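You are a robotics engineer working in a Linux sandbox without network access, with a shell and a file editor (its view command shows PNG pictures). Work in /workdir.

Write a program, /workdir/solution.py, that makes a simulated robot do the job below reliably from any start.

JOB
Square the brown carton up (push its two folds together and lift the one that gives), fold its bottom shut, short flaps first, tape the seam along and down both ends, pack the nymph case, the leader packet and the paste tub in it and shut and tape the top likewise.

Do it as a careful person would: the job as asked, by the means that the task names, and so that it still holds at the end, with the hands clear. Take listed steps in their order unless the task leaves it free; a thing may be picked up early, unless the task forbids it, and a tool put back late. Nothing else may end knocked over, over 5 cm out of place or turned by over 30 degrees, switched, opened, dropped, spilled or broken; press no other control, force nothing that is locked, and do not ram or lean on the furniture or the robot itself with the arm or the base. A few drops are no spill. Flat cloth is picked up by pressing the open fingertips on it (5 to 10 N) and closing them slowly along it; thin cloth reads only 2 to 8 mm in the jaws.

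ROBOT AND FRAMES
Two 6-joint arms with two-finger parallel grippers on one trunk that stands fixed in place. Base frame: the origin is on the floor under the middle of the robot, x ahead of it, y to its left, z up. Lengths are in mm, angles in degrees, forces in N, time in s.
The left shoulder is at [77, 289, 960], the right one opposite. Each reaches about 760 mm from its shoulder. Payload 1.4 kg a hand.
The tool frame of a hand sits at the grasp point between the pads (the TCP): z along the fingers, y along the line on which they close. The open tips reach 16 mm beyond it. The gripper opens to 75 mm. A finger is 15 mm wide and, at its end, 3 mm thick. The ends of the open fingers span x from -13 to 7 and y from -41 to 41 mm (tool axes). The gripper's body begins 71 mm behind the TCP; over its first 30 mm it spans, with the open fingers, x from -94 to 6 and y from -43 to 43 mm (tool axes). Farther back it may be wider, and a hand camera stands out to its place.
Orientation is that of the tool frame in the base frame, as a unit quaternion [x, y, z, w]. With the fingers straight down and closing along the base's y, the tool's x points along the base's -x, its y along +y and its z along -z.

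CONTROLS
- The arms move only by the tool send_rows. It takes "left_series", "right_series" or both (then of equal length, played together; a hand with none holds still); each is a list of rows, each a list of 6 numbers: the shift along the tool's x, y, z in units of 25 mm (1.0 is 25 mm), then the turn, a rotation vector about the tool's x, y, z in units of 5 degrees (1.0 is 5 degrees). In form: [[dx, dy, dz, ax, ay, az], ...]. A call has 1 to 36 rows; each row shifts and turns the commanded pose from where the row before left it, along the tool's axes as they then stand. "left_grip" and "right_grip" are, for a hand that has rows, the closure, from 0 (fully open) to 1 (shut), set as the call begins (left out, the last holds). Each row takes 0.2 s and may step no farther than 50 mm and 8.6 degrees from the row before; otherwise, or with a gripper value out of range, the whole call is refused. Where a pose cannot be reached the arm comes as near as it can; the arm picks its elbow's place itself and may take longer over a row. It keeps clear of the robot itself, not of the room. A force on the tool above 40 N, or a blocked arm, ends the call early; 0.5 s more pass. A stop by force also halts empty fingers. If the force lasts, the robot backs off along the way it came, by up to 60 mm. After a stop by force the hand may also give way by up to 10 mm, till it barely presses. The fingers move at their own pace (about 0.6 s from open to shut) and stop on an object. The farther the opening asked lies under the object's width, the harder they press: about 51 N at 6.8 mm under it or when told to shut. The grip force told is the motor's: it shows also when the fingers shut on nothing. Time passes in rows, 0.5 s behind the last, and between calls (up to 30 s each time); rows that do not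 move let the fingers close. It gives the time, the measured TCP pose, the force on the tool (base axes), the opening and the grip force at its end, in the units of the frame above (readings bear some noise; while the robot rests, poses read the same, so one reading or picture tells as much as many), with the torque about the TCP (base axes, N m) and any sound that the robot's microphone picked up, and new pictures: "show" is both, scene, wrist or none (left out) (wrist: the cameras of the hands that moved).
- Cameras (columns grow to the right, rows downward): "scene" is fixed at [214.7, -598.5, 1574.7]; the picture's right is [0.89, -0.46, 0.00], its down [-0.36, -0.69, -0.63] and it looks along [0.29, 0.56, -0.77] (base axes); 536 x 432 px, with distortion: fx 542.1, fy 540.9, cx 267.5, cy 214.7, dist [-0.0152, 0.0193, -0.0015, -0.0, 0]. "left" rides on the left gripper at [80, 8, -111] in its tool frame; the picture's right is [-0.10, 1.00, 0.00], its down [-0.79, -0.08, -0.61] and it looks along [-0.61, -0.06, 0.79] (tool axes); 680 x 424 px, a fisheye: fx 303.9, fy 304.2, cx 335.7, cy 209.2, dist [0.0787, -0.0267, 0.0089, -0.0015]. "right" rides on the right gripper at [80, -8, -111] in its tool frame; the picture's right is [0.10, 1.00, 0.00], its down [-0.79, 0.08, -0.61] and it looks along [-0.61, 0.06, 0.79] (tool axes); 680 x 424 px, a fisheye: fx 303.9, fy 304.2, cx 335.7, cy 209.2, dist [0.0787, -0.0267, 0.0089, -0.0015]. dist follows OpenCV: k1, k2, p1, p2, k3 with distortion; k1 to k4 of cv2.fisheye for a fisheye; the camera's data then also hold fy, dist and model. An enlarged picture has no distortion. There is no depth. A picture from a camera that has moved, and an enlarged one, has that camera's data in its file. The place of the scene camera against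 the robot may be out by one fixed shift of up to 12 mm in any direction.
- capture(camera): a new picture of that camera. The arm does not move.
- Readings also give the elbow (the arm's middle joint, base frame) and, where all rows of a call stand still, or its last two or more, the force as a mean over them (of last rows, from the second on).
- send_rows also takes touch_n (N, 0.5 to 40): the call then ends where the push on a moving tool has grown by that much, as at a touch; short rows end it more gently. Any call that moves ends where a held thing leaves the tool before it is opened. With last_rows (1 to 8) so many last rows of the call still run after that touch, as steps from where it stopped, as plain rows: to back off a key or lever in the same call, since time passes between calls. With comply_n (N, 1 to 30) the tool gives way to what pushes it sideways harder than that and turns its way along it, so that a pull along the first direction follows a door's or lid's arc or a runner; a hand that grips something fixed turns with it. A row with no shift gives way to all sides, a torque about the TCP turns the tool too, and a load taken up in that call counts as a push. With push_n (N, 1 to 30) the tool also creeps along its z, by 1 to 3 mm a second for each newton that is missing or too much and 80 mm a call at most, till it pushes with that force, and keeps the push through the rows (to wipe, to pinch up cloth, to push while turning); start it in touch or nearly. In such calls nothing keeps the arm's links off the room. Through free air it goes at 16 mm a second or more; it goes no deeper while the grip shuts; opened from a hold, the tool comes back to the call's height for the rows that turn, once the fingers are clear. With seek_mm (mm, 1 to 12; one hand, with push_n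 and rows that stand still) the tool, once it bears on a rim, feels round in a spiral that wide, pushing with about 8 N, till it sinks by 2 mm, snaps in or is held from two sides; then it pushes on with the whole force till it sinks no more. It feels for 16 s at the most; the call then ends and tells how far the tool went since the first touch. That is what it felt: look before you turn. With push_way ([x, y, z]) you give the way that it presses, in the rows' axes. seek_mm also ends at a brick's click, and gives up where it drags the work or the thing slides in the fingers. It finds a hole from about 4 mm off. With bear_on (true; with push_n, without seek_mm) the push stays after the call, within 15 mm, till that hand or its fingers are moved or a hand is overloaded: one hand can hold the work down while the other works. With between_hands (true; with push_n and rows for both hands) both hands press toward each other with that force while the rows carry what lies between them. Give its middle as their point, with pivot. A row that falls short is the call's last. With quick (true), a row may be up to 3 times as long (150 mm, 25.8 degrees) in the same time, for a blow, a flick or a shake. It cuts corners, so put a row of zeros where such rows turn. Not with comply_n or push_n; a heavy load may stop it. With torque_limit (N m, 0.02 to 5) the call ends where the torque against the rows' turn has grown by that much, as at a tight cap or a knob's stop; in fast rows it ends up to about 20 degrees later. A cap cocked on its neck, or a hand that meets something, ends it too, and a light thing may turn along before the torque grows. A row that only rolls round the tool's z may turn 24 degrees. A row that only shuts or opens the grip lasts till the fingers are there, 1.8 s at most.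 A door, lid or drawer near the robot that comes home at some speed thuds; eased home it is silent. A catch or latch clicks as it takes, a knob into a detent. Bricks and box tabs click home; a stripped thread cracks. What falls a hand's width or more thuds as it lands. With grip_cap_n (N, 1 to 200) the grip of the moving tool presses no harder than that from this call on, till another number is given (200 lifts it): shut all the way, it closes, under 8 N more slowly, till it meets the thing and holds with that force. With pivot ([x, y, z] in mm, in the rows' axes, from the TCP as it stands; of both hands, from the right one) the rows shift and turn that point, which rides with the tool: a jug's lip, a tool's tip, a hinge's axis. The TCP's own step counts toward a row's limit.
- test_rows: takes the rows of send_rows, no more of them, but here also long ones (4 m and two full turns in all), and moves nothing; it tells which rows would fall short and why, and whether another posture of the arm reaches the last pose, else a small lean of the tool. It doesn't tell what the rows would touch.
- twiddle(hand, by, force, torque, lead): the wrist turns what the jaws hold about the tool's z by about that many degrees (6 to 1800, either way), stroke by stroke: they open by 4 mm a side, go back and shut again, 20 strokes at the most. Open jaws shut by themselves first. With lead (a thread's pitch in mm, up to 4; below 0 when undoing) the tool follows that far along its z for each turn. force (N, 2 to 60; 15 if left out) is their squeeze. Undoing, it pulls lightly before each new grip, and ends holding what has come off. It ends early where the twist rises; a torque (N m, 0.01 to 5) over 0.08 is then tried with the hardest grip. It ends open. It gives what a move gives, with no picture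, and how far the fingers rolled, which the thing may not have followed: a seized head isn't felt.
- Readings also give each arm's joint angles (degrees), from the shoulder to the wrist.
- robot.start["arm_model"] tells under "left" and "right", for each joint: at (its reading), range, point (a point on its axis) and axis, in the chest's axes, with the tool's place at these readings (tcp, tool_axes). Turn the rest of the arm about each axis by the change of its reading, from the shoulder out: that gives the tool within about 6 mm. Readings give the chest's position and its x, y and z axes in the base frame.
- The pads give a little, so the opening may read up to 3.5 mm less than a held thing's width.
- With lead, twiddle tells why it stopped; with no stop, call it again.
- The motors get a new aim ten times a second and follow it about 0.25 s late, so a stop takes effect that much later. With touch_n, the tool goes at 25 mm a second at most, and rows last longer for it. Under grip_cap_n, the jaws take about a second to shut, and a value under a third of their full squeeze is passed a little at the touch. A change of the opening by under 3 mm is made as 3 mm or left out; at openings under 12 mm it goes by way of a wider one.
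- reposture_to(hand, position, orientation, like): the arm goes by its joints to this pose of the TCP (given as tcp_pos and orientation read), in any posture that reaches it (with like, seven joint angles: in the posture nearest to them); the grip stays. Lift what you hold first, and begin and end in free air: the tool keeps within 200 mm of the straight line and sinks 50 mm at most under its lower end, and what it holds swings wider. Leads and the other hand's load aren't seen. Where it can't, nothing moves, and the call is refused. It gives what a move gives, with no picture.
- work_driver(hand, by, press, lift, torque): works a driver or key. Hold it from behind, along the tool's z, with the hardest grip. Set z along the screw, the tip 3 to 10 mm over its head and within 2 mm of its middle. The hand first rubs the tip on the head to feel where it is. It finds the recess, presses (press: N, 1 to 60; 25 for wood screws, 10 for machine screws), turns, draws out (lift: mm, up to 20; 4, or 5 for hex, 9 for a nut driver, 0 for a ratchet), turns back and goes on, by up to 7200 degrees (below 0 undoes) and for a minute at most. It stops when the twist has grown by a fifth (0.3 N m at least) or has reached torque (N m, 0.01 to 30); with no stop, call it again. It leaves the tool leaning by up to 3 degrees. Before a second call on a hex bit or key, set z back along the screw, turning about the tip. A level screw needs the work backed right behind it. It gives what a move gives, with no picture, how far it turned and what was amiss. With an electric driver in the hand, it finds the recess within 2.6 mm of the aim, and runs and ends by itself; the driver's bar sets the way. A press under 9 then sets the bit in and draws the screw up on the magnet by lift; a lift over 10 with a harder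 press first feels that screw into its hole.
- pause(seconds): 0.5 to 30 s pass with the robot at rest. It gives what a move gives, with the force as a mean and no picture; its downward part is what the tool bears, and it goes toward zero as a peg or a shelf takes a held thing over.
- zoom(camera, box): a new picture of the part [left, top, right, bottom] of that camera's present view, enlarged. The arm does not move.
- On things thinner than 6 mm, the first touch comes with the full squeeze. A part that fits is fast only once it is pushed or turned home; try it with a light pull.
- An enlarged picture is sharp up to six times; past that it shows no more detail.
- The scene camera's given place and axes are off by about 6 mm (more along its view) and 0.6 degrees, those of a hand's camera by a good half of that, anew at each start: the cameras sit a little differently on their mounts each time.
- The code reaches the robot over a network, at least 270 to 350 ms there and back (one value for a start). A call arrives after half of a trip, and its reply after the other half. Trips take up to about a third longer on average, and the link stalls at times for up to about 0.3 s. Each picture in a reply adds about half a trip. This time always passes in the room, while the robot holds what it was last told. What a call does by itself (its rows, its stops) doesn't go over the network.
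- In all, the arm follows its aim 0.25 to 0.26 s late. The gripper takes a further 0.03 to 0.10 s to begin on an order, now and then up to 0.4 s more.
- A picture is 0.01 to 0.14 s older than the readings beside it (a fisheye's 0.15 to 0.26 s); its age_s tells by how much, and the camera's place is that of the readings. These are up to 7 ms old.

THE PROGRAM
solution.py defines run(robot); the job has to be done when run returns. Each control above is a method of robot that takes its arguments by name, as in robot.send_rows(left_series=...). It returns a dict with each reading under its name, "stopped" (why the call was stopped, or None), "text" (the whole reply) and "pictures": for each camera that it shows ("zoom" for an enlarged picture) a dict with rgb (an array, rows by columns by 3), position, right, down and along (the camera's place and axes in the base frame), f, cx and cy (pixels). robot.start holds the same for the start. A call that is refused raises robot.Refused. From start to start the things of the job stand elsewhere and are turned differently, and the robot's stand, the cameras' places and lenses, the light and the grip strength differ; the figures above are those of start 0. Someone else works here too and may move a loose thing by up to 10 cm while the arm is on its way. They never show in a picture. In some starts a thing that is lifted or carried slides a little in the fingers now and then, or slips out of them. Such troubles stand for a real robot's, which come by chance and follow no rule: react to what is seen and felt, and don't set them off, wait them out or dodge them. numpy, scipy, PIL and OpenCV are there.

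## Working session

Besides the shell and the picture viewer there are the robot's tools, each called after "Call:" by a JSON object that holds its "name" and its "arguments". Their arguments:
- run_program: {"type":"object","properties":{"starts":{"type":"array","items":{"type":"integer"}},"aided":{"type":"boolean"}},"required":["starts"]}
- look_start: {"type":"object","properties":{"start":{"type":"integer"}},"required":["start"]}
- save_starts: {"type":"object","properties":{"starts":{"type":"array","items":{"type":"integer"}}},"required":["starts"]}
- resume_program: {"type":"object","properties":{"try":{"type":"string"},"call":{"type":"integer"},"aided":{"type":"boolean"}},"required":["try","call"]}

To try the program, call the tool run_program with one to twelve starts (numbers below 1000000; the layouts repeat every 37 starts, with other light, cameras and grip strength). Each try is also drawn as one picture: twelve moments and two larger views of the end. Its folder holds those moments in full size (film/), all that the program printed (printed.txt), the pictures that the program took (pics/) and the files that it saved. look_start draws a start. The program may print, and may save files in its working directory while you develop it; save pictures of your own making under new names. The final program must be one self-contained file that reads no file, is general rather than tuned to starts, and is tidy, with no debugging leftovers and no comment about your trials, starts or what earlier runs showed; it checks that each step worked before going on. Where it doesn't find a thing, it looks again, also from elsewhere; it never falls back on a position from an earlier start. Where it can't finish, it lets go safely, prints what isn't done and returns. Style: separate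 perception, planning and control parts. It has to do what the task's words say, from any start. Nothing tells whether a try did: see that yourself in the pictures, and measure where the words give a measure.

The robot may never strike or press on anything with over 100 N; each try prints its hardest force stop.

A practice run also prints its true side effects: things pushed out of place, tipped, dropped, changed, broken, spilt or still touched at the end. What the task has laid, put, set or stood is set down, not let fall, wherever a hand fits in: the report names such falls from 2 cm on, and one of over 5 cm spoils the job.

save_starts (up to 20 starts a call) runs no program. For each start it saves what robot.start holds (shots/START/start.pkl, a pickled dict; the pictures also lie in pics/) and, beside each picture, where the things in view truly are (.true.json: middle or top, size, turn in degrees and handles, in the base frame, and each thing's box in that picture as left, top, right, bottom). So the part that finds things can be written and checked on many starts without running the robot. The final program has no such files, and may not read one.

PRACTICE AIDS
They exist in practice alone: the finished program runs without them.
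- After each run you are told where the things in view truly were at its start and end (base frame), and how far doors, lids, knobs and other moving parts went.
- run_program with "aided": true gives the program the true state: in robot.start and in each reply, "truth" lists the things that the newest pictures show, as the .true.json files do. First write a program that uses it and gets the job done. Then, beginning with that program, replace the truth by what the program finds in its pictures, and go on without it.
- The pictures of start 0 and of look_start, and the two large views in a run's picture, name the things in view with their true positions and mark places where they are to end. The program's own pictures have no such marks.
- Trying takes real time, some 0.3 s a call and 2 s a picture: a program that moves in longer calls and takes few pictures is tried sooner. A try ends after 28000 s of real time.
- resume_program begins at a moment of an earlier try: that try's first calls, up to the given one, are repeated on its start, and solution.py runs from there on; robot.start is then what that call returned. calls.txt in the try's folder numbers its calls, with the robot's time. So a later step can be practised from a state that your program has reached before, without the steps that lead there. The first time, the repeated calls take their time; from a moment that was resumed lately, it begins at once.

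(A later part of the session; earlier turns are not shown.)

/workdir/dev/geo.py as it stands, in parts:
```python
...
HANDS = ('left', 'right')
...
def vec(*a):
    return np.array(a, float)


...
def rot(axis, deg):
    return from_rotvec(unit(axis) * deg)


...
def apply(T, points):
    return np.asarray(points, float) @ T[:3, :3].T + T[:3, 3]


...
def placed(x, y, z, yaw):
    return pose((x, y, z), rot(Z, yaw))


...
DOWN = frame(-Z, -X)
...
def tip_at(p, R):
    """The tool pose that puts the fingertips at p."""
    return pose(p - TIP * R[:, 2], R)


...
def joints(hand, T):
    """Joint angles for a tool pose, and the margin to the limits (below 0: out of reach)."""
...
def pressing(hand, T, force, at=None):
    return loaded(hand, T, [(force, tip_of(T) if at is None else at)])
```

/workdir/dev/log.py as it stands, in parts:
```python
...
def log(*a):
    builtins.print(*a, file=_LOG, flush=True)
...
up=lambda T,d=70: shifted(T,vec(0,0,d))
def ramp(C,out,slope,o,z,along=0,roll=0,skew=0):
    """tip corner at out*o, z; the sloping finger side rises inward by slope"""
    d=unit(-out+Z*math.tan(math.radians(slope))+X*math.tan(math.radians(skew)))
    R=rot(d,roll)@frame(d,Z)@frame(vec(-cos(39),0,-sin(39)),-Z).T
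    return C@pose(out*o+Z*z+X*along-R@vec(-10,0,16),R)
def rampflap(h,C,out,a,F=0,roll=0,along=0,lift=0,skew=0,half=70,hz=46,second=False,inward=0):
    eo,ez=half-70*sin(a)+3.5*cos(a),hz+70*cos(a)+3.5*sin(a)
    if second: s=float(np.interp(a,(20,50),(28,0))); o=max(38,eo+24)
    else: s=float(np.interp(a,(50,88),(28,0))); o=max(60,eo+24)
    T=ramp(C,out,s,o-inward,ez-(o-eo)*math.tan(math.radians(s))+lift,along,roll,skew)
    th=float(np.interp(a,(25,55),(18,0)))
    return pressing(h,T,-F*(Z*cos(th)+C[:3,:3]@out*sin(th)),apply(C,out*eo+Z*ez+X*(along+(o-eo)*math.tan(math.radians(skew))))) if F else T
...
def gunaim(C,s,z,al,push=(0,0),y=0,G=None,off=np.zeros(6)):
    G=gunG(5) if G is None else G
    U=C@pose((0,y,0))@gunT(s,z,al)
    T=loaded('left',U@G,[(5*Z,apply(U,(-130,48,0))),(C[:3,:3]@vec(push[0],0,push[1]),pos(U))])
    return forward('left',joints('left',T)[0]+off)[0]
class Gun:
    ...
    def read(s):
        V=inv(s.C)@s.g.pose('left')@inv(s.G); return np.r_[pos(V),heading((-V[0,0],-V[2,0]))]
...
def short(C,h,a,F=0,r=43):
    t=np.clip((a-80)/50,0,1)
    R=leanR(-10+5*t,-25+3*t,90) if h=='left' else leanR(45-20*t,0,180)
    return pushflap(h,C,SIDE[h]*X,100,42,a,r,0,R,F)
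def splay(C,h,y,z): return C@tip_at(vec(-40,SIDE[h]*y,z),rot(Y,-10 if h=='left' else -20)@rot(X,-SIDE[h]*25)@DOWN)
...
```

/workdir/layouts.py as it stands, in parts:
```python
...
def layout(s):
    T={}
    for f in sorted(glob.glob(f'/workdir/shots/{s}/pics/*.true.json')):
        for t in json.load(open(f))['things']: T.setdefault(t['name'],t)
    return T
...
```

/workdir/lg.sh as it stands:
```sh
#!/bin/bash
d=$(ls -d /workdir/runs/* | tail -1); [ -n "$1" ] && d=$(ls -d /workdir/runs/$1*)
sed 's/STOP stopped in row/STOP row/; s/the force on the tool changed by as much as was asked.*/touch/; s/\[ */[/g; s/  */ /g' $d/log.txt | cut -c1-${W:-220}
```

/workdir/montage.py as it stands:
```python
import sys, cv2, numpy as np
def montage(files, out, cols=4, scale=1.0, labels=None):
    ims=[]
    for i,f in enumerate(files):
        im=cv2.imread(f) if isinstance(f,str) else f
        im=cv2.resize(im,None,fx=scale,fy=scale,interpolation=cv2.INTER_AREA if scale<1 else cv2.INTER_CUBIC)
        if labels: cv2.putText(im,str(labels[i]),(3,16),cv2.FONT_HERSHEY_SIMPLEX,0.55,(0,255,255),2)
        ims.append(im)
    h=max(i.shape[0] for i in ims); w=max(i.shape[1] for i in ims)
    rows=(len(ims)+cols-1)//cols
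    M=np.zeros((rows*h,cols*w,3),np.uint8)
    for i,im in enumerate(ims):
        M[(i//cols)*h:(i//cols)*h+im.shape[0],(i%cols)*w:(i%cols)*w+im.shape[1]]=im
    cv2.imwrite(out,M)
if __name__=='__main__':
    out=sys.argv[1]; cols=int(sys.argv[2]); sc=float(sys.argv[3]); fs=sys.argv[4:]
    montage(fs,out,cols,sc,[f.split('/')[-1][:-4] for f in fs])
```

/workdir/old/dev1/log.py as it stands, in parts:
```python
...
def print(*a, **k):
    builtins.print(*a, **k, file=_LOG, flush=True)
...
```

```bash
cd /workdir; W=170 ./lg.sh
```

```text
resume gap ['9,2', '6,1']
 K up 395,30,778 ydir 131 ytilt 0 roll 180 w 91 b 90/91/-/90 t 1/-0/5/-1
#1 t574 l 319,49,938 d-6,3,-4 r0,1,-2 F0,0,0 w0 m42 r 398,-49,945 d-1,-5,3 r-1,0,-1 F-3,-2,0 w0 m29 
#2 t575 l 324,48,929 d-5,3,-4 r0,1,-1 F0,0,0 w0 m40 r 398,-45,929 d-3,-6,4 r-1,1,-1 F1,0,1 w0 m33 
#3 t576 l 327,47,888 d-3,3,-4 r0,1,1 F-1,0,0 w0 m42 r 400,-43,889 d-2,-4,5 r0,0,0 F-1,-1,2 w0 m41 
#4 t578 l 316,61,894 d7,-7,2 r-3,-1,1 F5,-4,-1 w0 m43 r 416,-60,891 d-7,3,7 r1,2,-1 F-5,2,-1 w0 m37 
 K splayed 399,26,778 ydir 131 ytilt 0 roll 180 w 91 b -/91/-/90 t 1/-0/-10/-10
#5 t580 l 324,48,893 d-2,0,-3 r-1,0,1 F-2,2,0 w0 m42 r 403,-46,890 d-2,-3,3 r0,1,0 F5,1,1 w0 m39 
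#6 t582 l 330,45,953 d4,-3,-3 r-2,-1,1 F1,0,-1 w0 m42 r 411,-42,950 d5,1,2 r1,-1,0 F2,0,-1 w0 m27 
 K splay rest 399,26,778 ydir 131 ytilt 0 roll 180 w 91 b 90/91/-/90 t 1/-0/-2/-2
#7 t586 l 269,333,992 d-1,3,-8 r0,1,2 F0,-1,-1 w0 m16 r 271,-250,1006 d1,0,6 r0,0,0 F1,1,1 w0 m22 
 item nymph case 571,-183,743 -118.0 tilt 0
#8 t590 r 553,-190,821 d-8,-5,3 r0,2,0 F-3,-1,1 w0 m76 
#9 t591 r 563,-186,788 d-5,-5,4 r0,2,0 F-2,-1,1 w0 m75 
#10 t593 r 573,-183,777 d5,-2,5 r1,-1,0 F3,0,0 w0 m73 touch 
#11 t595 r 526,-184,776 d3,-3,4 r0,-1,0 F2,0,-1 w0 m61 
 item nymph case 533,-182,743 -118.0 tilt 0
#12 t597 r 528,-183,837 d5,-2,5 r0,-1,0 F0,0,-2 w0 m64 
 item nymph case 533,-182,743 -118.0 tilt 0
(array([15.5, 64.4, 56.6, 59. , 90. , -46.5]), np.float64(28.98987328222671))
#13 t600 r 524,-210,814 d3,-4,5 r0,-1,-1 F-4,-1,0 w75 m21 
#14 t601 r 515,-208,793 d-2,-5,6 r-1,0,-1 F-1,-1,1 w75 m24 
#15 t602 r 519,-206,788 d-3,-6,5 r-1,0,-1 F1,0,1 w75 m25 
#16 t603 r 522,-205,761 d-1,-5,7 r-1,0,0 F-1,0,0 w75 m30 
#17 t606 r 522,-204,760 d-1,-4,5 r0,0,0 F4,1,3 w56 m30 
56.2
#18 t607 r 524,-204,793 d1,-4,-1 r0,0,0 F1,0,-2 w56 m24 
(array([40.9, 35.4, 67.3, 67.3, 89.5, 90.2]), np.float64(20.674110274302194)) (array([42.8, 53.3, 69.8, 56.9, 90. , 92. ]), np.float64(25.951714810255055))
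(array([27.5, 29.8, 73.3, 76.2, 89.7, -35.1]), np.float64(11.828180312472739))
#19 t609 r 403,-151,951 d3,-1,0 r0,0,1 F1,1,-1 w56 m12 
#20 t613 r 381,36,948 d-2,-4,4 r-1,0,1 F-2,-2,0 w56 m21 
#21 t614 r 383,39,945 d-2,-5,5 r-1,0,0 F0,0,0 w56 m22 
 T over walls 91/91/89 | b l/r/f/b 90/91/90/90 | t l/r/f/b 1/-0/-2/-2 | c=352,81,777 y41 t90
#22 t617 r 376,54,854 d-1,-4,5 r0,1,0 F-1,0,2 w56 m22 
#23 t618 r 376,52,836 d-1,-4,5 r0,1,0 F0,-1,1 w56 m25 
#24 t619 r 376,53,833 d-1,-3,4 r0,1,0 F-4,-3,0 w56 m25 
#25 t623 r 374,56,776 d-3,-1,4 r1,1,0 F2,1,2 w56 m26 touch 
tips [0.5 38.9 -17.9]
 item nymph case 395,27,756 128.0 tilt 4
#26 t624 r 374,55,776 d-2,-1,4 r0,1,0 F0,-1,1 w65 m26 
 item nymph case 395,27,749 129.0 tilt 4
#27 t628 r 385,39,941 d-1,-2,2 r-1,1,-1 F2,2,1 w65 m22 
 K packed 399,26,778 ydir 131 ytilt 0 roll 180 w 91 b 90/91/90/90 t 1/-0/-2/-2
 item nymph case 395,27,749 129.0 tilt 4
 in carton [-2.2 3.2 -29. ]
#28 t633 r 400,-152,954 d0,-1,3 r0,0,-2 F3,2,0 w65 m12 
 item leader packet 448,-245,744 -86.0 tilt 0
(array([2.5, 41.2, 101.2, 37.6, 90. , 88.5]), np.float64(29.494673505564293))
#29 t639 r 445,-243,818 d-2,-4,7 r0,0,1 F1,0,1 w74 m29 
#30 t640 r 445,-239,795 d-5,-4,8 r0,1,0 F0,0,1 w74 m28 
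#31 t641 r 449,-239,790 d-3,-4,7 r0,1,0 F-3,-1,1 w74 m29 
#32 t642 r 448,-239,761 d-2,-4,7 r0,0,-1 F-1,-1,1 w74 m30 
#33 t645 r 450,-238,761 d-1,-3,6 r0,0,0 F-1,1,2 w51 m30 
51.1
#34 t647 r 448,-239,796 d-2,-3,1 r0,0,-1 F1,1,-2 w51 m30 
(array([47. , 36.1, 66. , 67.9, 90.5, -83.8]), np.float64(20.062121357502477)) (array([45.1, 53.6, 69.3, 57.2, 90. , -85.6]), np.float64(30.844537903695922))
(array([17.1, 18.8, 89.3, 71.3, 89.9, 102.7]), np.float64(15.309884550736257))
#35 t649 r 403,-151,954 d3,-1,3 r0,-1,1 F0,0,-1 w51 m15 
#36 t656 r 408,4,949 d-2,-5,5 r0,1,-2 F-3,-3,-1 w51 m20 
#37 t657 r 409,8,944 d-3,-6,5 r0,1,-1 F0,2,1 w51 m21 
 T over walls 91/91/89 | b l/r/f/b 90/91/-/90 | t l/r/f/b 1/-0/-2/-2 | c=352,81,777 y41 t90 | gun=462,413,759 y-63 t0
#38 t660 r 421,2,856 d-3,-4,7 r0,1,0 F0,0,1 w51 m21 
#39 t661 r 422,0,836 d-2,-5,7 r0,0,0 F-1,0,0 w51 m25 
#40 t662 r 423,2,834 d0,-3,7 r0,0,0 F-1,0,1 w51 m25 
#41 t665 r 423,2,797 d0,-3,7 r0,0,0 F-3,-2,-1 w51 m31 touch 
tips [3.1 -33.9 3. ]
 item leader packet 420,-3,778 131.0 tilt 1
#42 t666 r 424,2,797 d0,-3,7 r0,0,0 F-1,-1,0 w60 m31 
 item leader packet 420,-2,776 131.0 tilt 4
#43 t670 r 409,9,939 d-1,-3,3 r0,1,0 F2,3,1 w60 m21 
 K packed 402,22,778 ydir 130 ytilt 0 roll -180 w 91 b 90/91/90/90 t 1/-0/-2/-2
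 item leader packet 420,-2,776 131.0 tilt 4
 in carton [-2.1 -29.6 -2. ]
#44 t678 r 401,-153,956 d1,-3,5 r-1,0,1 F1,1,0 w60 m15 
 item paste tub 355,-228,746 38.0 tilt 0
(array([13.2, 33.5, 114.1, 32.4, 90. , 3.2]), np.float64(55.63494650146674))
#45 t682 r 353,-230,823 d-2,-2,8 r-1,0,-2 F0,0,1 w75 m46 
#46 t683 r 355,-230,799 d-3,-4,9 r-1,1,-1 F0,1,1 w75 m51 
#47 t684 r 357,-229,794 d-1,-5,8 r0,0,0 F-1,0,1 w75 m52 
#48 t686 r 355,-227,766 d-1,-4,8 r0,0,0 F-1,0,1 w75 m57 
#49 t689 r 355,-227,765 d0,-4,8 r0,0,0 F0,-1,2 w45 m57 
44.9
#50 t690 r 358,-226,800 d2,-3,3 r0,0,0 F0,0,-2 w45 m49 
(array([40.9, 35.4, 67.3, 67.3, 89.6, 90.7]), np.float64(20.67601074682328)) (array([43.1, 53.4, 69.6, 57. , 90. , 93. ]), np.float64(25.036027996643682))
(array([22.3, 32.4, 69.5, 77.9, 89.8, 12.1]), np.float64(10.074886347463462))
#51 t692 r 405,-151,956 d5,-1,5 r1,-2,1 F-2,-1,-1 w45 m10 
#52 t695 r 380,34,950 d-4,-5,6 r-1,0,2 F-1,-2,-1 w45 m21 
#53 t696 r 385,41,946 d-2,-3,8 r0,0,1 F-1,-1,1 w45 m22 
#54 t697 r 386,41,944 d0,-2,7 r0,0,-1 F1,0,0 w45 m22 
 T over walls 91/91/89 | b l/r/f/b 90/91/90/90 | t l/r/f/b 1/-0/-2/-2 | c=357,77,778 y41 t90
#55 t700 r 374,53,854 d-1,-4,8 r0,0,0 F-1,-1,1 w45 m21 
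#56 t701 r 374,54,837 d-2,-4,9 r0,1,1 F0,-1,0 w45 m24 
#57 t702 r 376,56,833 d-1,-3,8 r0,1,0 F-1,-1,0 w45 m24 
#58 t704 r 375,56,808 d-2,-3,7 r0,1,0 F0,0,3 w45 m24 touch 
tips [0.4 43.5 13.8]
 item paste tub 379,49,776 -24.0 tilt 1
#59 t706 r 376,55,808 d-1,-4,7 r0,0,0 F1,1,0 w54 m24 
 item paste tub 379,49,776 -24.0 tilt 1
#60 t709 r 385,39,941 d1,-4,5 r-1,0,-1 F3,4,0 w54 m23 
 K packed 402,22,778 ydir 130 ytilt 0 roll 180 w 91 b 90/91/90/90 t 1/-0/-2/-1
 item paste tub 379,49,776 -24.0 tilt 1
 in carton [-0.6 35.2 -2. ]
#61 t712 r 402,-150,956 d2,0,5 r0,0,-2 F2,2,0 w54 m10 
```

View /workdir/runs/053_start20/film.png

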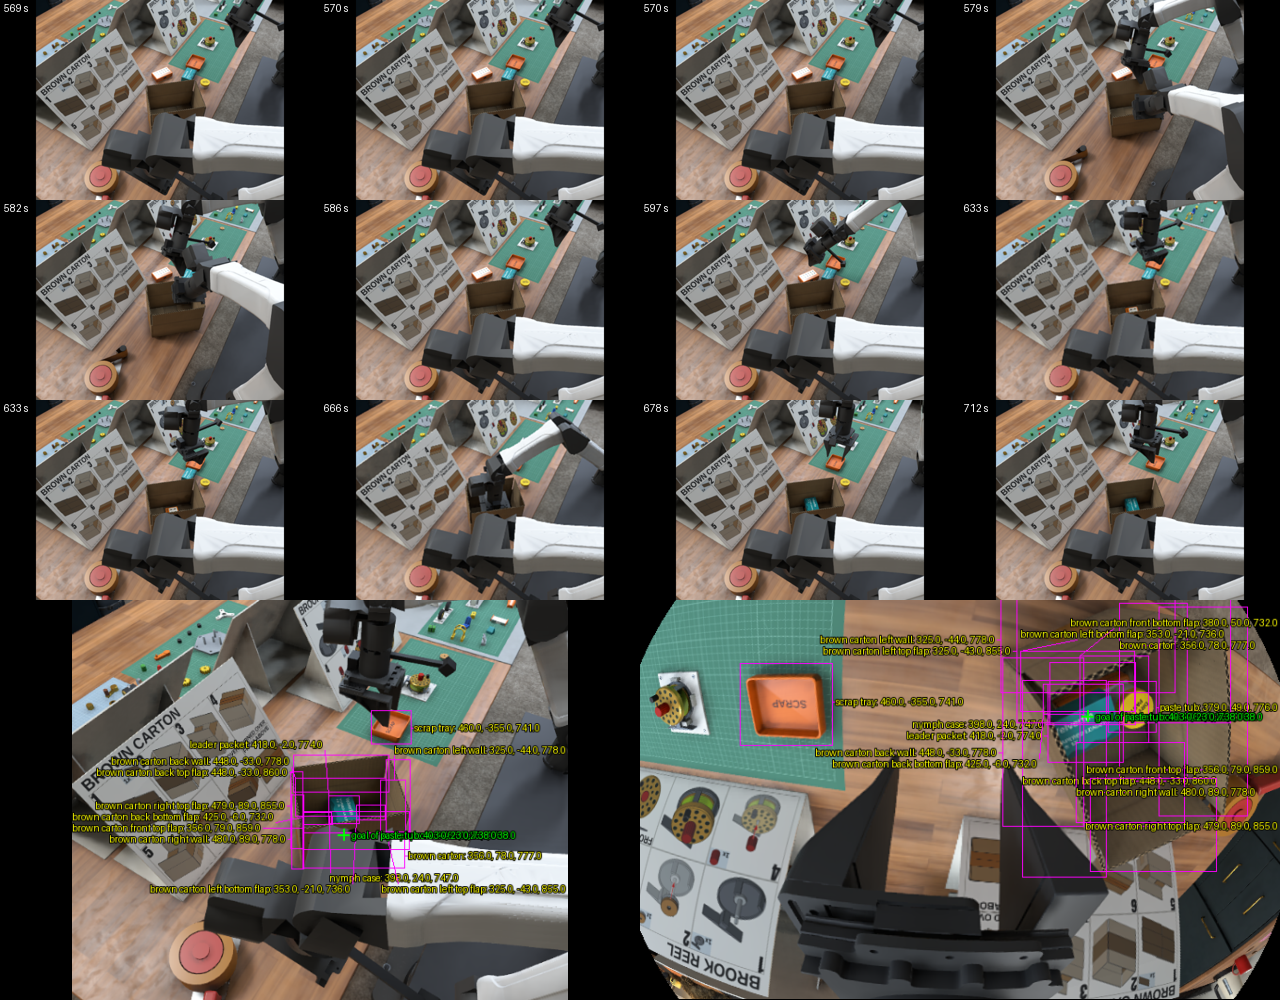

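```bash
cd /workdir
grep -n -A4 '^def hold' runs/036*/solution.py; grep -n -A22 '^def turn1' runs/024*/solution.py; tail -3 runs/053*/calls.txt; cat clear.py; cat layouts.py; ls runs/036*/pics runs/039*/pics
```

```text
403:def hold(C,z,F=0,along=50,o=18):
404-    T=ramp(C,Y,7,o,z,along,20,0)
405-    return pressing('right',T,-F*Z,apply(C,(along,0,50))) if F else T
406-def run(robot):
407-    g=resumed(robot); h='right'
357:def turn1(g,C):
358-    T=snap(g); L=lying_frame(T)
359-    G=pose((-30,-68,84),frame(vec(1,0,-1),vec(-1,0,-1)))
360-    hinge=pose((0,-68,46))
361-    bent=lambda b: hinge@pose(R=rot(X,b))@inv(hinge)
362-    G0=pose(pos(G),rot(X,15)@G[:3,:3])
363-    back=pose((0,0,-70))
364-    g.go('right',shifted(L@G0@back,vec(0,0,60)),L@G0@back,grip=0.2)
365-    g.go('right',L@G0,step=20); g.settle({'right':L@G0}); 
366-    g.go('right',L@bent(15)@G,grip=1,step=5)
367-    up=shifted(L,vec(0,10,50))
368-    g.go('right',up@bent(15)@G,step=10)
369-    path=[blend(up,shifted(C,vec(0,0,25)),t)@bent(15-15*t)@G for t in np.linspace(0,1,8)]
370-    g.go('right',*path,step=20,turn=5)
371-    g.go('right',C@G,step=8)
372-    g.grip('right',0.5); g.go('right',g.aim['right']@pose((0,0,-120))); g.move(PARK)
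373-def run(robot):
374-    g=Rig(robot)
375-    g.move({'left':shifted(g.aim['left'],vec(0,40,130)),'right':shifted(g.aim['right'],vec(0,-40,80))})
376-    g.move(PARK)
377-    turn1(g,placed(410,50,846,38))
378-    C=stand(g,36); log(pos(C))
379-    RS={'left':leanR(-5,-27,90),'right':leanR(45,0,180)}
443 709.0 s capture
444 709.4 s capture
445 712.0 s send_rows
"""offline clearance model"""
import sys; sys.path.insert(0,'/workdir/dev')
from geo import *
np.set_printoptions(precision=1, suppress=True, linewidth=200)
def boxpts(lo,hi,d=12):
    ax=[np.linspace(a,b,max(2,int((b-a)/d)+1)) for a,b in zip(lo,hi)]
    G=np.stack(np.meshgrid(*ax,indexing='ij'),-1).reshape(-1,3)
    on=((G==lo)|(G==hi)).any(1); return G[on]
def handpts(opening=0,tips=True):
    P=[]
    for z,x0,th in [(16,-10,3),(6,-18,5),(-4,-27,8),(-14,-38,11),(-24,-50,14),(-34,-64,17),(-44,-78,19),(-52,-94,20),(-60,-94,22),(-70,-94,22)]:
        if not tips and z>-10: continue
        for x in np.linspace(x0,6,max(2,int((6-x0)/12)+1)):
            for s in (-1,1): P+= [(x,s*(opening/2+th),z,0),(x,s*opening/2,z,0)]
    P+=[(*p,0) for p in boxpts(vec(-94,-43,-101),vec(6,43,-71),15)]
    P+=[(-44,0,z,32) for z in (-115,-135,-155)]+[(-44,0,-170,42)]
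    P+=[(x,0,-113,6) for x in range(-10,80,10)]+[(82,0,-113,16)]
    return np.array(P,float)
def armpts(hand,T,opening=0,tips=True):
    H=handpts(opening,tips); q,m=joints(hand,T); pts=forward(hand,q)[1]
    A=[np.c_[apply(T,H[:,:3]),H[:,3]]]
    for a,b,r in ((pts[0],pts[1],38),(pts[1],pts[2],36),(pts[2],pts[3],42)):
        n=int(np.linalg.norm(b-a)/25)+1
        A.append(np.c_[np.linspace(a,b,n),np.full(n,r)])
    return np.vstack(A)
def boxdist(P,B,half):
    q=np.abs(apply(inv(B),P[:,:3]))-half
    return (np.linalg.norm(np.maximum(q,0),axis=1)+np.minimum(q.max(1),0)-P[:,3]).min()
def pp(A,B):
    return (np.linalg.norm(A[:,None,:3]-B[None,:,:3],axis=2)-A[:,None,3]-B[None,:,3]).min()
def panels(C,short=0,long=0,lower=True):
    """C: centre of the walls, x along seam, z toward the working end"""
    out={}
    for s in (-1,1):
        out['end%d'%s]=(C@pose((s*102,0,0)),vec(2,70,42))
        out['side%d'%s]=(C@pose((0,s*72,0)),vec(100,2,46))
        out['short%d'%s]=(C@pose((s*102,0,42),rot(Y,-s*short))@pose((0,0,35)),vec(2,68,35))
        out['long%d'%s]=(C@pose((0,s*72,46),rot(X,s*long))@pose((0,0,35)),vec(98,2,35))
    return out
def gunpts():
    P=[(u,33.5,w,11) for u in range(-285,-175,12) for w in (-8,4)]
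    P+=[(-107.5+48*cos(a),60+48*sin(a),w,6) for a in range(0,360,15) for w in (-20,0,20)]
    P+=[(0,0,w,12) for w in (-17,0,17)]+[(u,20,-27,3) for u in range(-170,0,15)]
    return np.array(P,float)
def tf(T,P): return np.c_[apply(T,P[:,:3]),P[:,3]]
def aimR(az,lean,xaz):
    """fingers lean by `lean` from straight down toward azimuth az; camera side toward azimuth xaz"""
    return rot(rot(Z,az)@-Y,lean)@rot(Z,xaz-180)@DOWN

def leanR(lx,ly,xaz): return from_rotvec(vec(ly,-lx,0))@rot(Z,xaz-180)@DOWN
def gunT(s,z,al):
    u=-(cos(al)*X+sin(al)*Z); v=-sin(al)*X+cos(al)*Z
    return pose((s,0,z),np.column_stack([u,v,np.cross(u,v)]))
def gunG(lam,gu=-195): return pose((gu,33.5,-3),rot(Y,-lam)@DOWN@rot(Z,180))
def tipflap(C,out,half,hz,a,r,along,R):
    side=np.cross(Z,out)
    p=out*(half-r*sin(a)+8.5*cos(a))+Z*(hz+r*cos(a)+8.5*sin(a))+side*along
    return C@tip_at(p,R)
def sidedist(P,B,half,sgn):
    """signed distance of points from a thin panel (normal = thinnest axis), counting the wrong side as negative"""
    q=apply(inv(B),P[:,:3]); k=int(np.argmin(half)); o=[i for i in range(3) if i!=k]
    e=np.linalg.norm(np.maximum(np.abs(q[:,o])-half[o],0),axis=1); d=sgn*q[:,k]-half[k]
    return (np.where(d>0,np.hypot(d,e),np.where(e>0,e,np.maximum(d,-(half[2]-q[:,2]))))-P[:,3]).min()
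import json,glob,numpy as np
def layout(s):
    T={}
    for f in sorted(glob.glob(f'/workdir/shots/{s}/pics/*.true.json')):
        for t in json.load(open(f))['things']: T.setdefault(t['name'],t)
    return T
if __name__=='__main__':
  for s in range(37):
    T=layout(s)
    def f(n):
        if n not in T: return '       -      '
        t=T[n]; return '%4d,%4d,%4d'%(t['centre'][0],t['centre'][1],t.get('yaw',0))
    print('%2d'%s,'|'.join(f(n) for n in ('brown carton','red tape gun','nymph case','leader packet','paste tub','scrap tray','carton leaflet')))
runs/036_start20/pics:
222_scene.json
222_scene.png
227_right.json
227_right.png
229_right.json
229_right.png
231_right.json
231_right.png
243_left.json
243_left.png
256_left.json
256_left.png
257_right.json
257_right.png
258_scene.json
258_scene.png

runs/039_start20/pics:
282_right.json
282_right.png
284_left.json
284_left.png
286_left.json
286_left.png
288_left.json
288_left.png
289_zoom.json
289_zoom.png
291_left.json
291_left.png
293_left.json
293_left.png
295_left.json
295_left.png
297_left.json
297_left.png
298_zoom.json
298_zoom.png
300_left.json
300_left.png
301_zoom.json
301_zoom.png
```

```bash
cd /workdir; python3 - <<'E'
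from layouts import layout
for s in range(37):
    L=layout(s)
    f=lambda n:(('%4d,%4d,%4d'%(*L[n]['centre'][:2],L[n]['yaw'])) if n in L else '      -       ')
    print('%2d'%s,'|'.join(f(n) for n in ('brown carton','red tape gun','scrap tray','nymph case','leader packet','paste tub')))
E
```

```text
 0       -       | 554, 315,   0| 560,-455, -87| 622,-329,-147| 481,-345,  33| 418,-247, 153
 1  502, 208, -94|      -       | 510,-355, -87| 491,-242,-171| 419,-133, -95| 541,-152, 124
 2  435, 130, -90|      -       | 460,-405, -87| 590,-235, -94| 450,-216, -98| 334,-270,-135
 3  372, 325, -79| 422, 532,   2| 410,-255, -87| 582, -89,  87| 324,  -5,  12| 255, -86,-126
 4  385, 180, -90|      -       | 410,-355, -87| 525,-198, -67| 388,-249,-156| 273,-220,  48
 5  465, 113, -76|      -       | 510,-355, -87| 674,-245,-110| 564,-214, 142| 338,-233, 150
 6  491, 254,-121|      -       | 510,-255, -87| 537,-120, -77| 392,-150,-120| 579,  73, -80
 7       -       | 376, 464,   4| 410,-305, -87| 559,-158, 158| 422,-140,-155| 310,-161,-160
 8       -       |      -       |      -       | 421, -62,  90| 382,-199, -83| 514, -43,-161
 9       -       |      -       | 460,-355, -87| 596,-183, 109| 492,-209, -32| 303,-208, 107
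10       -       | 454, 415,   0| 460,-355, -87| 603,-208, 153| 381,-120, 108| 294,-128,-130
11  390, 297, -80|      -       | 510,-255, -87| 524,   7,  94| 388,-159,  59| 369, -15, 108
12  407, 189, -79| 506, 401,   0| 460,-355, -87| 347,-264, 180| 440,-130, 142| 287,-144, 120
13  416, 159,-113| 557, 429,  -3|      -       | 320,-122,  40| 552,-203, 116| 322,-240, 146
14  427, 113, -83| 467, 383, -11| 460,-405, -87| 611,-216,  90| 507,-206,-164| 393,-212,-110
15       -       |      -       | 510,-305, -87| 559,-139,-163| 442,-168,  12| 422, -41, -67
16  435, 180, -90|      -       |      -       | 541,-203,  88| 449,-127, 157| 350,-242,  60
17  389,  40,  87|      -       | 460,-405, -87| 508,-248, -73| 371,-201,  71| 310,-293,-174
18  380, 105, -86| 536, 331,   4| 460,-455, -87| 532,-246,-132| 309,-317, -77| 360,-214, 132
19  535, 130, -90| 554, 365,   0| 560,-405, -87| 444,-172,-100| 559,-257,  84| 560,-153, 114
20  435, 180, -90|      -       | 460,-355, -87| 571,-183,-118| 448,-245, -86| 355,-228,  38
21  431, 277, -80|      -       |      -       | 686,-155, -20| 506,-136, -39| 448,  11, 132
22       -       |      -       |      -       | 711,-124, 111| 546, -87,-126| 410, -60,  59
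23  370, 237,-100|      -       | 410,-305, -87| 349, -96, -26| 498,-118, -70| 239, -94, 105
24  485, 230, -90|      -       | 510,-305, -87| 506,-148,  86| 334, -43,  86| 403, -85,  93
25       -       |      -       | 460,-355, -87| 605,-185, 170| 456,-186,  73| 334,-205, -86
26  416, 115, -83|      -       | 460,-355, -87| 660,-217,  66| 418,-204,  77| 337,-246,  31
27       -       | 423, 398,  -2|      -       | 601,-276,  -4| 323,-280, 175| 276,-178, 169
28  406, 268, -98|      -       | 460,-305, -87| 614,-108, 177| 477, -77,-111| 321,-198,  85
29  457, 123,-110|      -       | 460,-405, -87| 619,-238,  62| 348,-236,  14| 327,-136,  88
30  408, 226,-102|      -       | 460,-305, -87| 622,-141, 160| 410,-138, -64| 302, -34, -75
31  472, 224, -97|      -       |      -       | 737,-190,-146| 566,-130,-159| 610,  -4,  34
32       -       |      -       | 460,-305, -87| 661,-189, -12| 516,-173,-162| 396, -75,-129
33  546, 252, -99|      -       | 560,-305, -87| 676,-117,  23| 494,-115, -86| 417, -92, 114
34  517, 253, -88|      -       |      -       | 733,-157,-100| 545, -88,  62| 456, -47, -73
35  456, 203, -78|      -       |      -       | 584,-111, -35| 456,-172,-152| 592,-225,-179
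36       -       |      -       |      -       | 711,-206, -44| 480,-164, 118| 412, -42, -14
```

```bash
cd /workdir; python3 montage.py view/m.png 2 1 runs/036_start20/pics/257_right.png runs/039_start20/pics/282_right.png runs/036_start20/pics/256_left.png runs/039_start20/pics/295_left.png
```

```text
(no output)
```

View /workdir/view/m.png

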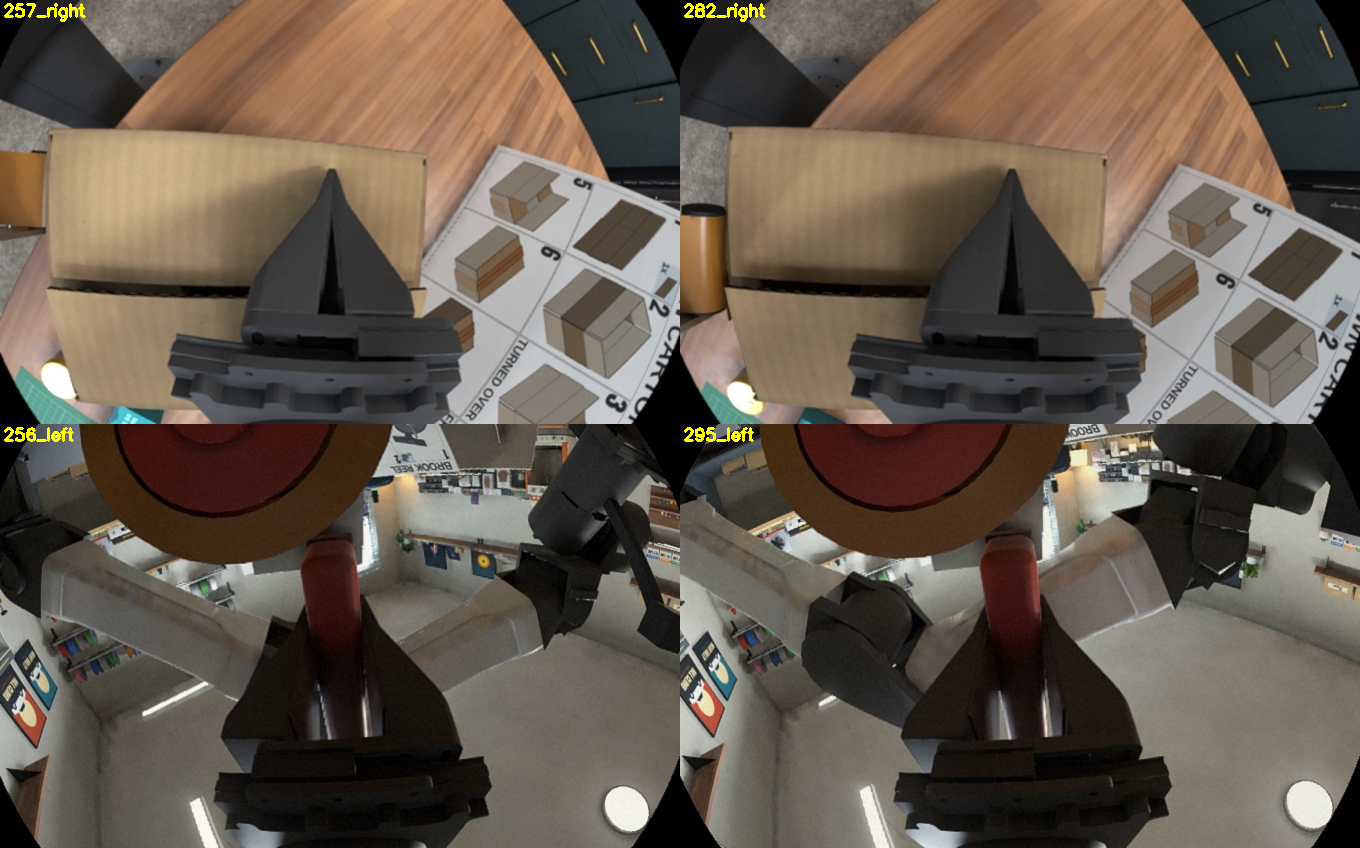

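```bash
cd /workdir; ls runs | head -20 | tr '\n' ' '; f=$(ls -d runs/017_*)/solution.py; grep -n '^def \|^class ' $f | tail -8; awk '/^def squar/{p=1} p' $f | head -70; W=200 ./lg.sh 017 | head -75
```

```text
003_start2 004_start2 005_start2 006_start2 007_start10 008_start10 009_start16 010_start20 011_start20 012_start20 013_start20 014_start20 015_start20 016_start20 017_start20 018_start20 019_start20 020_start20 021_start20 022_start20 184:def truth(r):
186:def tr(r, tag=''):
197:def snap(g, tag='', cam='scene'):
200:def aimR(az,lean,xaz):
202:def leanR(lx,ly,xaz): return from_rotvec(vec(ly,-lx,0))@rot(Z,xaz-180)@DOWN
203:def standing(T,z=846):
212:class Rig:
317:def run(robot):
 T walls 87/87/93 | b l/r/f/b 0/-0/1/0 | t l/r/f/b 1/-0/-/-1 | c=417,133,732 y-95 t0 | gun=454,415,759 y0 t0
#1 t105 r 413,-27,856 d-4,-5,-1 r-1,1,1 F2,2,0 w0 m51 
#2 t107 r 418,23,870 d-2,0,4 r1,0,1 F-1,-2,0 w0 m52 
#3 t108 r 419,52,865 d0,0,5 r1,-1,1 F-3,-2,0 w0 m51 
#4 t109 r 415,72,848 d-2,-7,2 r-1,0,1 F-4,-7,2 w0 m50 
#5 t110 r 412,84,839 d-6,-19,1 r-4,2,1 F-4,-15,8 w0 m53 
#6 t111 r 411,87,838 d-10,-30,0 r-6,3,0 F-2,-19,15 w0 m54 
 T in walls 135/135/45 | b l/r/f/b 0/-0/1/0 | t l/r/f/b 2/-0/-/-1 | c=413,119,744 y-95 t7 | gun=454,415,759 y0 t0
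#7 t116 r 417,-32,850 d0,0,-2 r0,1,-1 F3,1,0 w0 m52 
 T 0.5 walls 91/91/89 | b l/r/f/b 0/-0/1/0 | t l/r/f/b 1/-0/-/-1 | c=417,135,732 y-94 t0 | gun=454,415,759 y0 t0
#8 t118 r 418,21,872 d1,2,5 r1,-1,1 F-3,-2,0 w0 m50 
#9 t120 r 417,51,863 d1,2,5 r1,-1,1 F-3,-2,0 w0 m50 
#10 t121 r 414,71,849 d-1,-6,2 r-1,0,1 F-4,-6,2 w0 m50 
#11 t122 r 411,84,838 d-7,-18,0 r-4,1,1 F-4,-14,6 w0 m52 
#12 t123 r 410,87,836 d-11,-28,-2 r-6,3,1 F-4,-20,13 w0 m53 
 T in walls 135/135/45 | b l/r/f/b 0/-0/1/0 | t l/r/f/b 2/-0/-/-1 | c=412,122,745 y-95 t7 | gun=454,415,759 y0 t0
#13 t132 r 417,-32,850 d0,-1,-1 r0,0,0 F3,1,0 w0 m52 
 T 5 walls 92/92/88 | b l/r/f/b -0/-0/1/0 | t l/r/f/b 1/-0/-/-1 | c=417,144,732 y-94 t0 | gun=454,415,759 y0 t0
#14 t134 r 419,21,872 d2,2,6 r1,-1,1 F-3,-2,1 w0 m50 
#15 t136 r 415,50,863 d0,1,6 r1,-1,1 F-3,-3,0 w0 m50 
#16 t137 r 415,72,848 d-2,-7,3 r-1,0,1 F-4,-6,0 w0 m50 
#17 t138 r 411,85,837 d-6,-17,0 r-3,1,1 F-4,-14,7 w0 m53 
#18 t139 r 411,88,836 d-11,-27,-1 r-6,3,0 F-5,-20,14 w0 m53 
 T in walls 135/135/45 | b l/r/f/b -0/-0/1/0 | t l/r/f/b 2/-0/-/-1 | c=411,124,745 y-95 t8 | gun=454,415,759 y0 t0
#19 t163 r 418,-31,852 d0,0,0 r0,0,0 F3,2,-1 w0 m52 
 T 20 walls 92/92/88 | b l/r/f/b -0/-0/1/0 | t l/r/f/b 1/-0/-/-1 | c=416,143,732 y-94 t0 | gun=454,415,759 y0 t0
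#20 t165 r 418,21,871 d1,3,6 r1,-1,1 F-4,-1,0 w0 m51 
#21 t167 r 418,50,863 d2,2,5 r1,-1,1 F-3,-2,0 w0 m49 
#22 t168 r 414,71,847 d-2,-6,1 r-1,0,1 F-4,-7,2 w0 m50 
#23 t169 r 412,85,837 d-6,-17,-1 r-4,1,1 F-4,-12,5 w0 m52 
#24 t170 r 411,87,836 d-11,-28,-3 r-6,3,0 F-2,-16,11 w0 m54 
 T in walls 135/135/45 | b l/r/f/b -0/-0/1/0 | t l/r/f/b 2/-0/-/-1 | c=410,124,745 y-96 t8 | gun=454,415,759 y0 t0
#25 t175 r 417,-31,852 d0,0,0 r0,0,0 F3,1,-2 w0 m52 
 T 0.5 walls 92/92/88 | b l/r/f/b -0/-0/1/0 | t l/r/f/b 1/-0/-/-1 | c=416,144,732 y-94 t0 | gun=454,415,759 y0 t0
#26 t177 r 417,21,870 d0,2,5 r1,-1,1 F-4,-2,0 w0 m51 
#27 t178 r 417,50,864 d0,2,6 r1,-1,1 F-3,-3,1 w0 m49 
#28 t180 r 415,71,848 d-2,-6,2 r-1,-1,1 F-4,-6,2 w0 m50 
#29 t181 r 412,85,837 d-6,-16,0 r-3,1,1 F-3,-12,6 w0 m52 
#30 t182 r 411,88,836 d-10,-26,-2 r-6,3,1 F-3,-18,11 w0 m54 
 T in walls 135/135/45 | b l/r/f/b -0/-0/1/0 | t l/r/f/b 3/-0/-/-1 | c=410,124,745 y-95 t8 | gun=454,415,759 y0 t0
#31 t187 r 418,-30,851 d2,2,0 r0,0,0 F3,1,-2 w0 m52 
 T 0.5 walls 92/92/88 | b l/r/f/b -0/-0/1/0 | t l/r/f/b 1/-0/-/-1 | c=415,145,732 y-94 t0 | gun=454,415,759 y0 t0
```

```bash
cd /workdir; for r in 012 013 014 015 016; do f=$(ls -d runs/${r}_*)/solution.py; echo "== $r $(wc -l < $(ls -d runs/${r}_*)/calls.txt)"; done; f=$(ls -d runs/013_*)/solution.py; awk '/^def run/{p=1} p' $f | head -40;  f=$(ls -d runs/017_*)/solution.py; awk '/^def run/{p=1} p' $f | head -30; W=150 ./lg.sh 013 | head -40
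```

```text
== 012 43
== 013 60
== 014 57
== 015 78
== 016 79
def run(robot):
    g=Rig(robot)
    g.both({'left':(g.cmd['left'][0]+vec(0,20,130),g.cmd['left'][1]),'right':(g.cmd['right'][0]+vec(0,0,60),g.cmd['right'][1])})
    RG=rot(Y,-30)@DOWN
    RR=rot(X,35)@DOWN
    g.both({'left':(vec(390,398,830),RG),'right':(vec(410,60,920),RR)},{'left':0.3})
    def settle(h,p,R,n=2):
        for i in range(n):
            q,S=g.pose(h); c,C=g.cmd[h]
            g.go(h,c+(p-q)*0.8,from_rotvec(0.8*rotvec(R@S.T))@C)
    g.go('left',vec(390,398,800),RG,show='wrist')
    g.go('left',vec(390,398,756),RG,step=15); settle('left',vec(390,398,756),RG,1)
    g.go('left',g.cmd['left'][0],grip=1); g.go('left',g.cmd['left'][0],show='wrist')
    P0,R0=g.pose('left')
    roller=R0.T@(vec(595.5,364.5,759)-P0); G=R0.T
    print(roller)
    g.go('left',g.cmd['left'][0]+vec(0,0,50),step=8)
    r=robot.pause(seconds=1); print(r['left_mean force'],r['left_moment'])
    r=robot.capture(camera='left'); tr(r)
    g.touch('right',vec(410,60,860),6)
    def gun(pos,yaw):
        R=rot(Z,yaw)@G.T
        return pos-R@roller,R
    # wall: point and directions
    w0=vec(426,233,815); n=rot(Z,-5)@Y; t=rot(Z,-5)@-X
    g.go('left',*gun(w0-t*110+n*50,-50),step=15,turn=4,show='both'); tr(g.last)
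    g.touch('left',gun(w0-t*110-n*10,-50)[0],4,show='wrist'); print(g.last['text'][-300:])
    for k in range(4):
        g.go('left',g.cmd['left'][0]+t*35-n*(8 if k==0 else 0),step=7,show='both'); tr(g.last); print(g.last['text'][-150:])

def run(robot):
    g=Rig(robot)
    T=snap(g); c=vec(*T['c']['centre']); B=c+vec(0,-100,0)
    R=rot(X,35)@DOWN
    def arc(a,r=120): return tip_at(B+vec(0,-r*cos(a),r*sin(a))+5*vec(0,-sin(a),-cos(a)),R)
    g.go('right',arc(70))
    for hold in (0.5,5,20,0.5,0.5):
        g.track({'right':[arc(a) for a in (90,105,120,130,132)]},effort=0.8); snap(g,'in')
        robot.pause(seconds=hold)
        g.go('right',*[arc(a) for a in (120,100,80,65)],step=20); g.lead['right']*=0; snap(g,hold)

#1 t=105 l p=439,278,873 dp=4,-3,-4 dr=0,0,1 F=1,-1,-1 w=0 
#1 t=105 r p=429,-87,938 dp=3,0,-3 dr=0,-1,0 F=0,0,-1 w=0 
#2 t=107 l p=383,390,827 dp=-7,-8,-3 dr=-2,2,0 F=2,0,-2 w=53 
#2 t=107 r p=406,59,924 dp=-4,-1,4 dr=1,0,1 F=-2,-1,0 w=0 
#3 t=108 l p=385,394,801 dp=-5,-4,1 dr=-1,2,0 F=0,0,0 w=53 
#4 t=110 l p=387,394,756 dp=-3,-4,0 dr=-1,1,0 F=-1,0,1 w=53 
#5 t=111 l p=391,398,756 dp=-1,-4,0 dr=-1,1,1 F=0,-1,2 w=53 
#6 t=112 l p=391,398,756 dp=-1,-3,0 dr=0,1,0 F=-2,0,4 w=22 
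#7 t=113 l p=391,398,756 dp=-1,-3,0 dr=-1,1,0 F=-2,0,3 w=22 
[-177.8 -34. 100.4]
#8 t=116 l p=382,396,799 dp=-11,-5,-7 dr=-1,3,1 F=1,0,-6 w=22 
[0.84, -0.18, -5.86] [-0.09, 0.31, 0.04]
 T walls 87.2/87.2/92.8 | b l/r/f/b 0.0/-0.0/0.6/0.0 | t l/r/f/b 1.3/-0.0/0.4/-1.0 | c=[417, 133, 732] y-95 t0 | gun=[442, 414, 797] y0 t4
#9 t=121 r p=409,64,893 dp=-1,4,33 dr=2,0,1 F=-1,-1,0 w=0 STOP row 5 (right hand): touch
#10 t=124 l p=417,451,800 dp=-17,0,-12 dr=1,5,2 F=-2,-1,-3 w=22 
 T walls 87.2/87.2/92.8 | b l/r/f/b 0.0/-0.0/0.6/0.0 | t l/r/f/b 1.3/-0.0/-/-1.0 | c=[417, 133, 732] y-95 t0 | gun=[470, 418, 790] y-48 t7
#11 t=128 l p=408,389,798 dp=-21,-2,-15 dr=0,6,1 F=3,2,-5 w=22 
 angles: [33.8, 43.1, 0.0, 73.4, 41.2, 60.6, 39.1]
right_elbow: [227.0, -189.1, 1152.9]
left joints allow a turn about the tool's z of: [50.0, -190.0]
chest position: [0.3, -0.1, 960.1]
chest axes: [[1.0, 0.0, -0.0001], [0.0, 1.0, -0.0001], [0.0001, 0.0001, 1.0]]
stops so far: 1, the hardest at 50 N
#12 t=130 l p=373,382,801 dp=-21,-4,-11 dr=0,6,2 F=2,1,-4 w=22 
 T walls 77.4/77.4/102.6 | b l/r/f/b 0.0/-0.0/0.6/0.0 | t l/r/f/b 1.3/-0.0/-/-1.0 | c=[414, 113, 732] y-102 t0 | gun=[426, 349, 792] y-49 t7
-200.0]
chest position: [0.2, -0.1, 960.1]
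chest axes: [[1.0, 0.0, -0.0001], [0.0, 1.0, 0.0], [0.0001, 0.0, 1.0]]
stops so far: 1, the hardest at 50 N
#13 t=132 l p=338,387,803 dp=-20,-2,-9 dr=0,6,2 F=2,2,-4 w=22 
 T walls 77.0/77.0/103.0 | b l/r/f/b 0.0/-0.0/0.6/0.0 | t l/r/f/b 1.3/-0.0/-/-1.0 | c=[413, 112, 732] y-102 t0 | gun=[391, 355, 793] y-49 t7

chest position: [0.2, -0.1, 960.1]
chest axes: [[1.0, 0.0, -0.0001], [0.0, 1.0, -0.0001], [0.0001, 0.0001, 1.0]]
stops so far: 1, the hardest at 50 N
#14 t=135 l p=306,392,805 dp=-18,-1,-7 dr=1,6,2 F=3,0,-5 w=22 
 T walls 76.9/76.9/103.1 | b l/r/f/b 0.0/-0.0/0.6/0.0 | t l/r/f/b 1.3/-0.0/-/-1.0 | c=[413, 112, 732] y-102 t0 | gun=[358, 360, 796] y-49 t7
-210.0]
chest position: [0.2, -0.1, 960.1]
chest axes: [[1.0, 0.0, 0.0], [0.0, 1.0, -0.0001], [0.0, 0.0001, 1.0]]
```

```bash
cd /workdir; cat > k14.py <<'E'
import os,sys
os.chdir('/tmp'); exec(open('/workdir/dev/geo.py').read()); exec(open('/workdir/dev/log.py').read())
def hold(C,z,F=0,along=50,o=18):
    T=ramp(C,Y,7,o,z,along,20,0)
    return pressing('right',T,-F*Z,apply(C,(along,0,50))) if F else T
def fam(C):
    R,L='right','left'
    return {
 'spl':[(h,splay(C,h,y,z)) for h in HANDS for y,z in ((52,140),(84,96))],
 'shL':[(L,T) for T in [up(short(C,L,-25),62),short(C,L,-25)]+[short(C,L,a,5) for a in (30,90,155)]],
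 'shR':[(R,T) for T in [up(short(C,R,-25),62),short(C,R,-25)]+[short(C,R,a,5) for a in (30,90,155)]],
 'lg1':[(R,rampflap(R,C,-Y,a,F,-35,0,l,inward=i)) for a,F,l,i in ((0,0,35,-12),(0,0,60,0),(20,8,0,5),(60,8,0,5),(90,8,0,5))],
 'lg2':[(R,rampflap(R,C,Y,a,F,35,30,l,second=True,inward=i)) for a,F,l,i in ((0,0,60,0),(0,0,22,-12),(20,8,0,5),(60,12,0,0),(90,15,0,0))],
 'hold':[(R,hold(C,110,o=38)),(R,hold(C,49,14))],
 'near':[(L,gunaim(C,*a)) for a in ((-160,100,92),(-145,-5,92),(-116,-5,92,(4,0)),(-90,62,92,(0,-9)),(-20,62,92,(0,-7)))],
 'far':[(L,gunaim(C,*a)) for a in ((70,62,45,(0,-6)),(105,62,36,(0,-6)),(116,40,34,(-4,0)),(116,-8,34,(-4,0)),(116,-8,60,(-4,0)),(140,110,60))],
 'pack':[(R,C@tip_at(vec(0,y,z),rot(Z,-90*f)@DOWN)) for f,y in ((1,35),(-1,-34)) for z in (60,-18)]}
for z in (846,778):
  print('z',z,list(fam(placed(400,0,z,40))))
  for x in (340,400,460):
    for y in (-30,20,70):
      print(x,y,' | '.join('%d: '%p+' '.join('%3d'%min(joints(h,T)[1] for h,T in v) for v in fam(placed(x,y,z,p)).values()) for p in (36,45,54)))
E
python3 k14.py
```

```text
z 846 ['spl', 'shL', 'shR', 'lg1', 'lg2', 'hold', 'near', 'far', 'pack']
340 -30 36:  23  17  27  36  31  36  39  29  19 | 45:  16  24  26  38  37  28  46  31  19 | 54:   7  29  28  28  35  19  38  25  19
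340 20 36:  26  17  33  33  27  29  29  22  14 | 45:  19  24  31  36  36  29  36  28  14 | 54:  10  29  31  34  34  20  39  27  14
340 70 36:  28  16  42  28  23  24  21  16   5 | 45:  20  22  38  32  32  28  27  21   6 | 54:  10  27  37  35  32  17  33  25   6
400 -30 36:  17 -11  32  36  36  27  43  29  13 | 45:   7  12  33  32  33  17  46  35  12 | 54:  -3  22  36  22  29   5  46  31  12
400 20 36:  19   0  38  32  33  27  33  23   5 | 45:   9  14  37  35  31  15  39  29   5 | 54:  -5  22  39  27  28  -1  47  33   5
400 70 36:  19   3  46  26  25  18  25  17 -11 | 45:   7  14  44  30  26   0  30  22 -10 | 54: -10  21  45  31  23 -20  37  28 -11
460 -30 36:   5 -60  40  34  29   7  45  28   0 | 45: -14 -35  42  26  25 -12  47  35   0 | 54: -30 -10  47  16  16 -30  50  38  -1
460 20 36:   4 -48  46  28  18  -9  39  23 -16 | 45: -16 -23  47  31  18 -28  45  30 -16 | 54: -41   1  50  21  14 -48  47  36 -18
460 70 36:  -6 -40  48  16  -9 -29  31  18 -47 | 45: -31 -16  49  16  -8 -49  37  24 -46 | 54: -57   7  48  14 -10 -69  43  30 -47
z 778 ['spl', 'shL', 'shR', 'lg1', 'lg2', 'hold', 'near', 'far', 'pack']
340 -30 36:  33  33  14  42  31  36  27  27  21 | 45:  20  40  13  38  40  42  31  17  28 | 54:   7  45  15  28  45  33  36   8  19
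340 20 36:  35  33  22  41  27  29  20  22  16 | 45:  26  39  19  43  36  39  27  20  25 | 54:  12  44  19  34  45  34  31  10  24
340 70 36:  29  32  31  41  23  24  10  16  12 | 45:  29  38  27  43  32  34  17  21  21 | 54:  20  42  26  38  41  32  23  15  21
400 -30 36:  32  20  20  42  37  40  27  29  26 | 45:  23  31  21  32  46  31  30  27  22 | 54:  14  38  25  22  44  20  35  17  13
400 20 36:  34  23  28  43  33  34  25  23  20 | 45:  25  31  27  38  42  30  27  29  20 | 54:  14  38  29  27  43  18  31  19  18
400 70 36:  35  23  37  42  28  29  15  17   9 | 45:  25  31  34  42  38  21  21  22  10 | 54:  13  37  35  31  40   0  27  23  10
460 -30 36:  23 -31  30  38  42  26  28  28  17 | 45:  11  -4  32  26  41   9  31  35  16 | 54: -11  21  37  16  29  -9  36  27   9
460 20 36:  24 -18  37  43  38  12  25  23   5 | 45:  10   7  37  31  38  -7  28  30   4 | 54: -15  28  41  21  29 -27  31  28   3
460 70 36:  22  -9  45  38  21  -8  23  18 -26 | 45:  -1  15  44  36  22 -29  25  24 -25 | 54: -30  28  46  25  12 -49  28  30 -27
```

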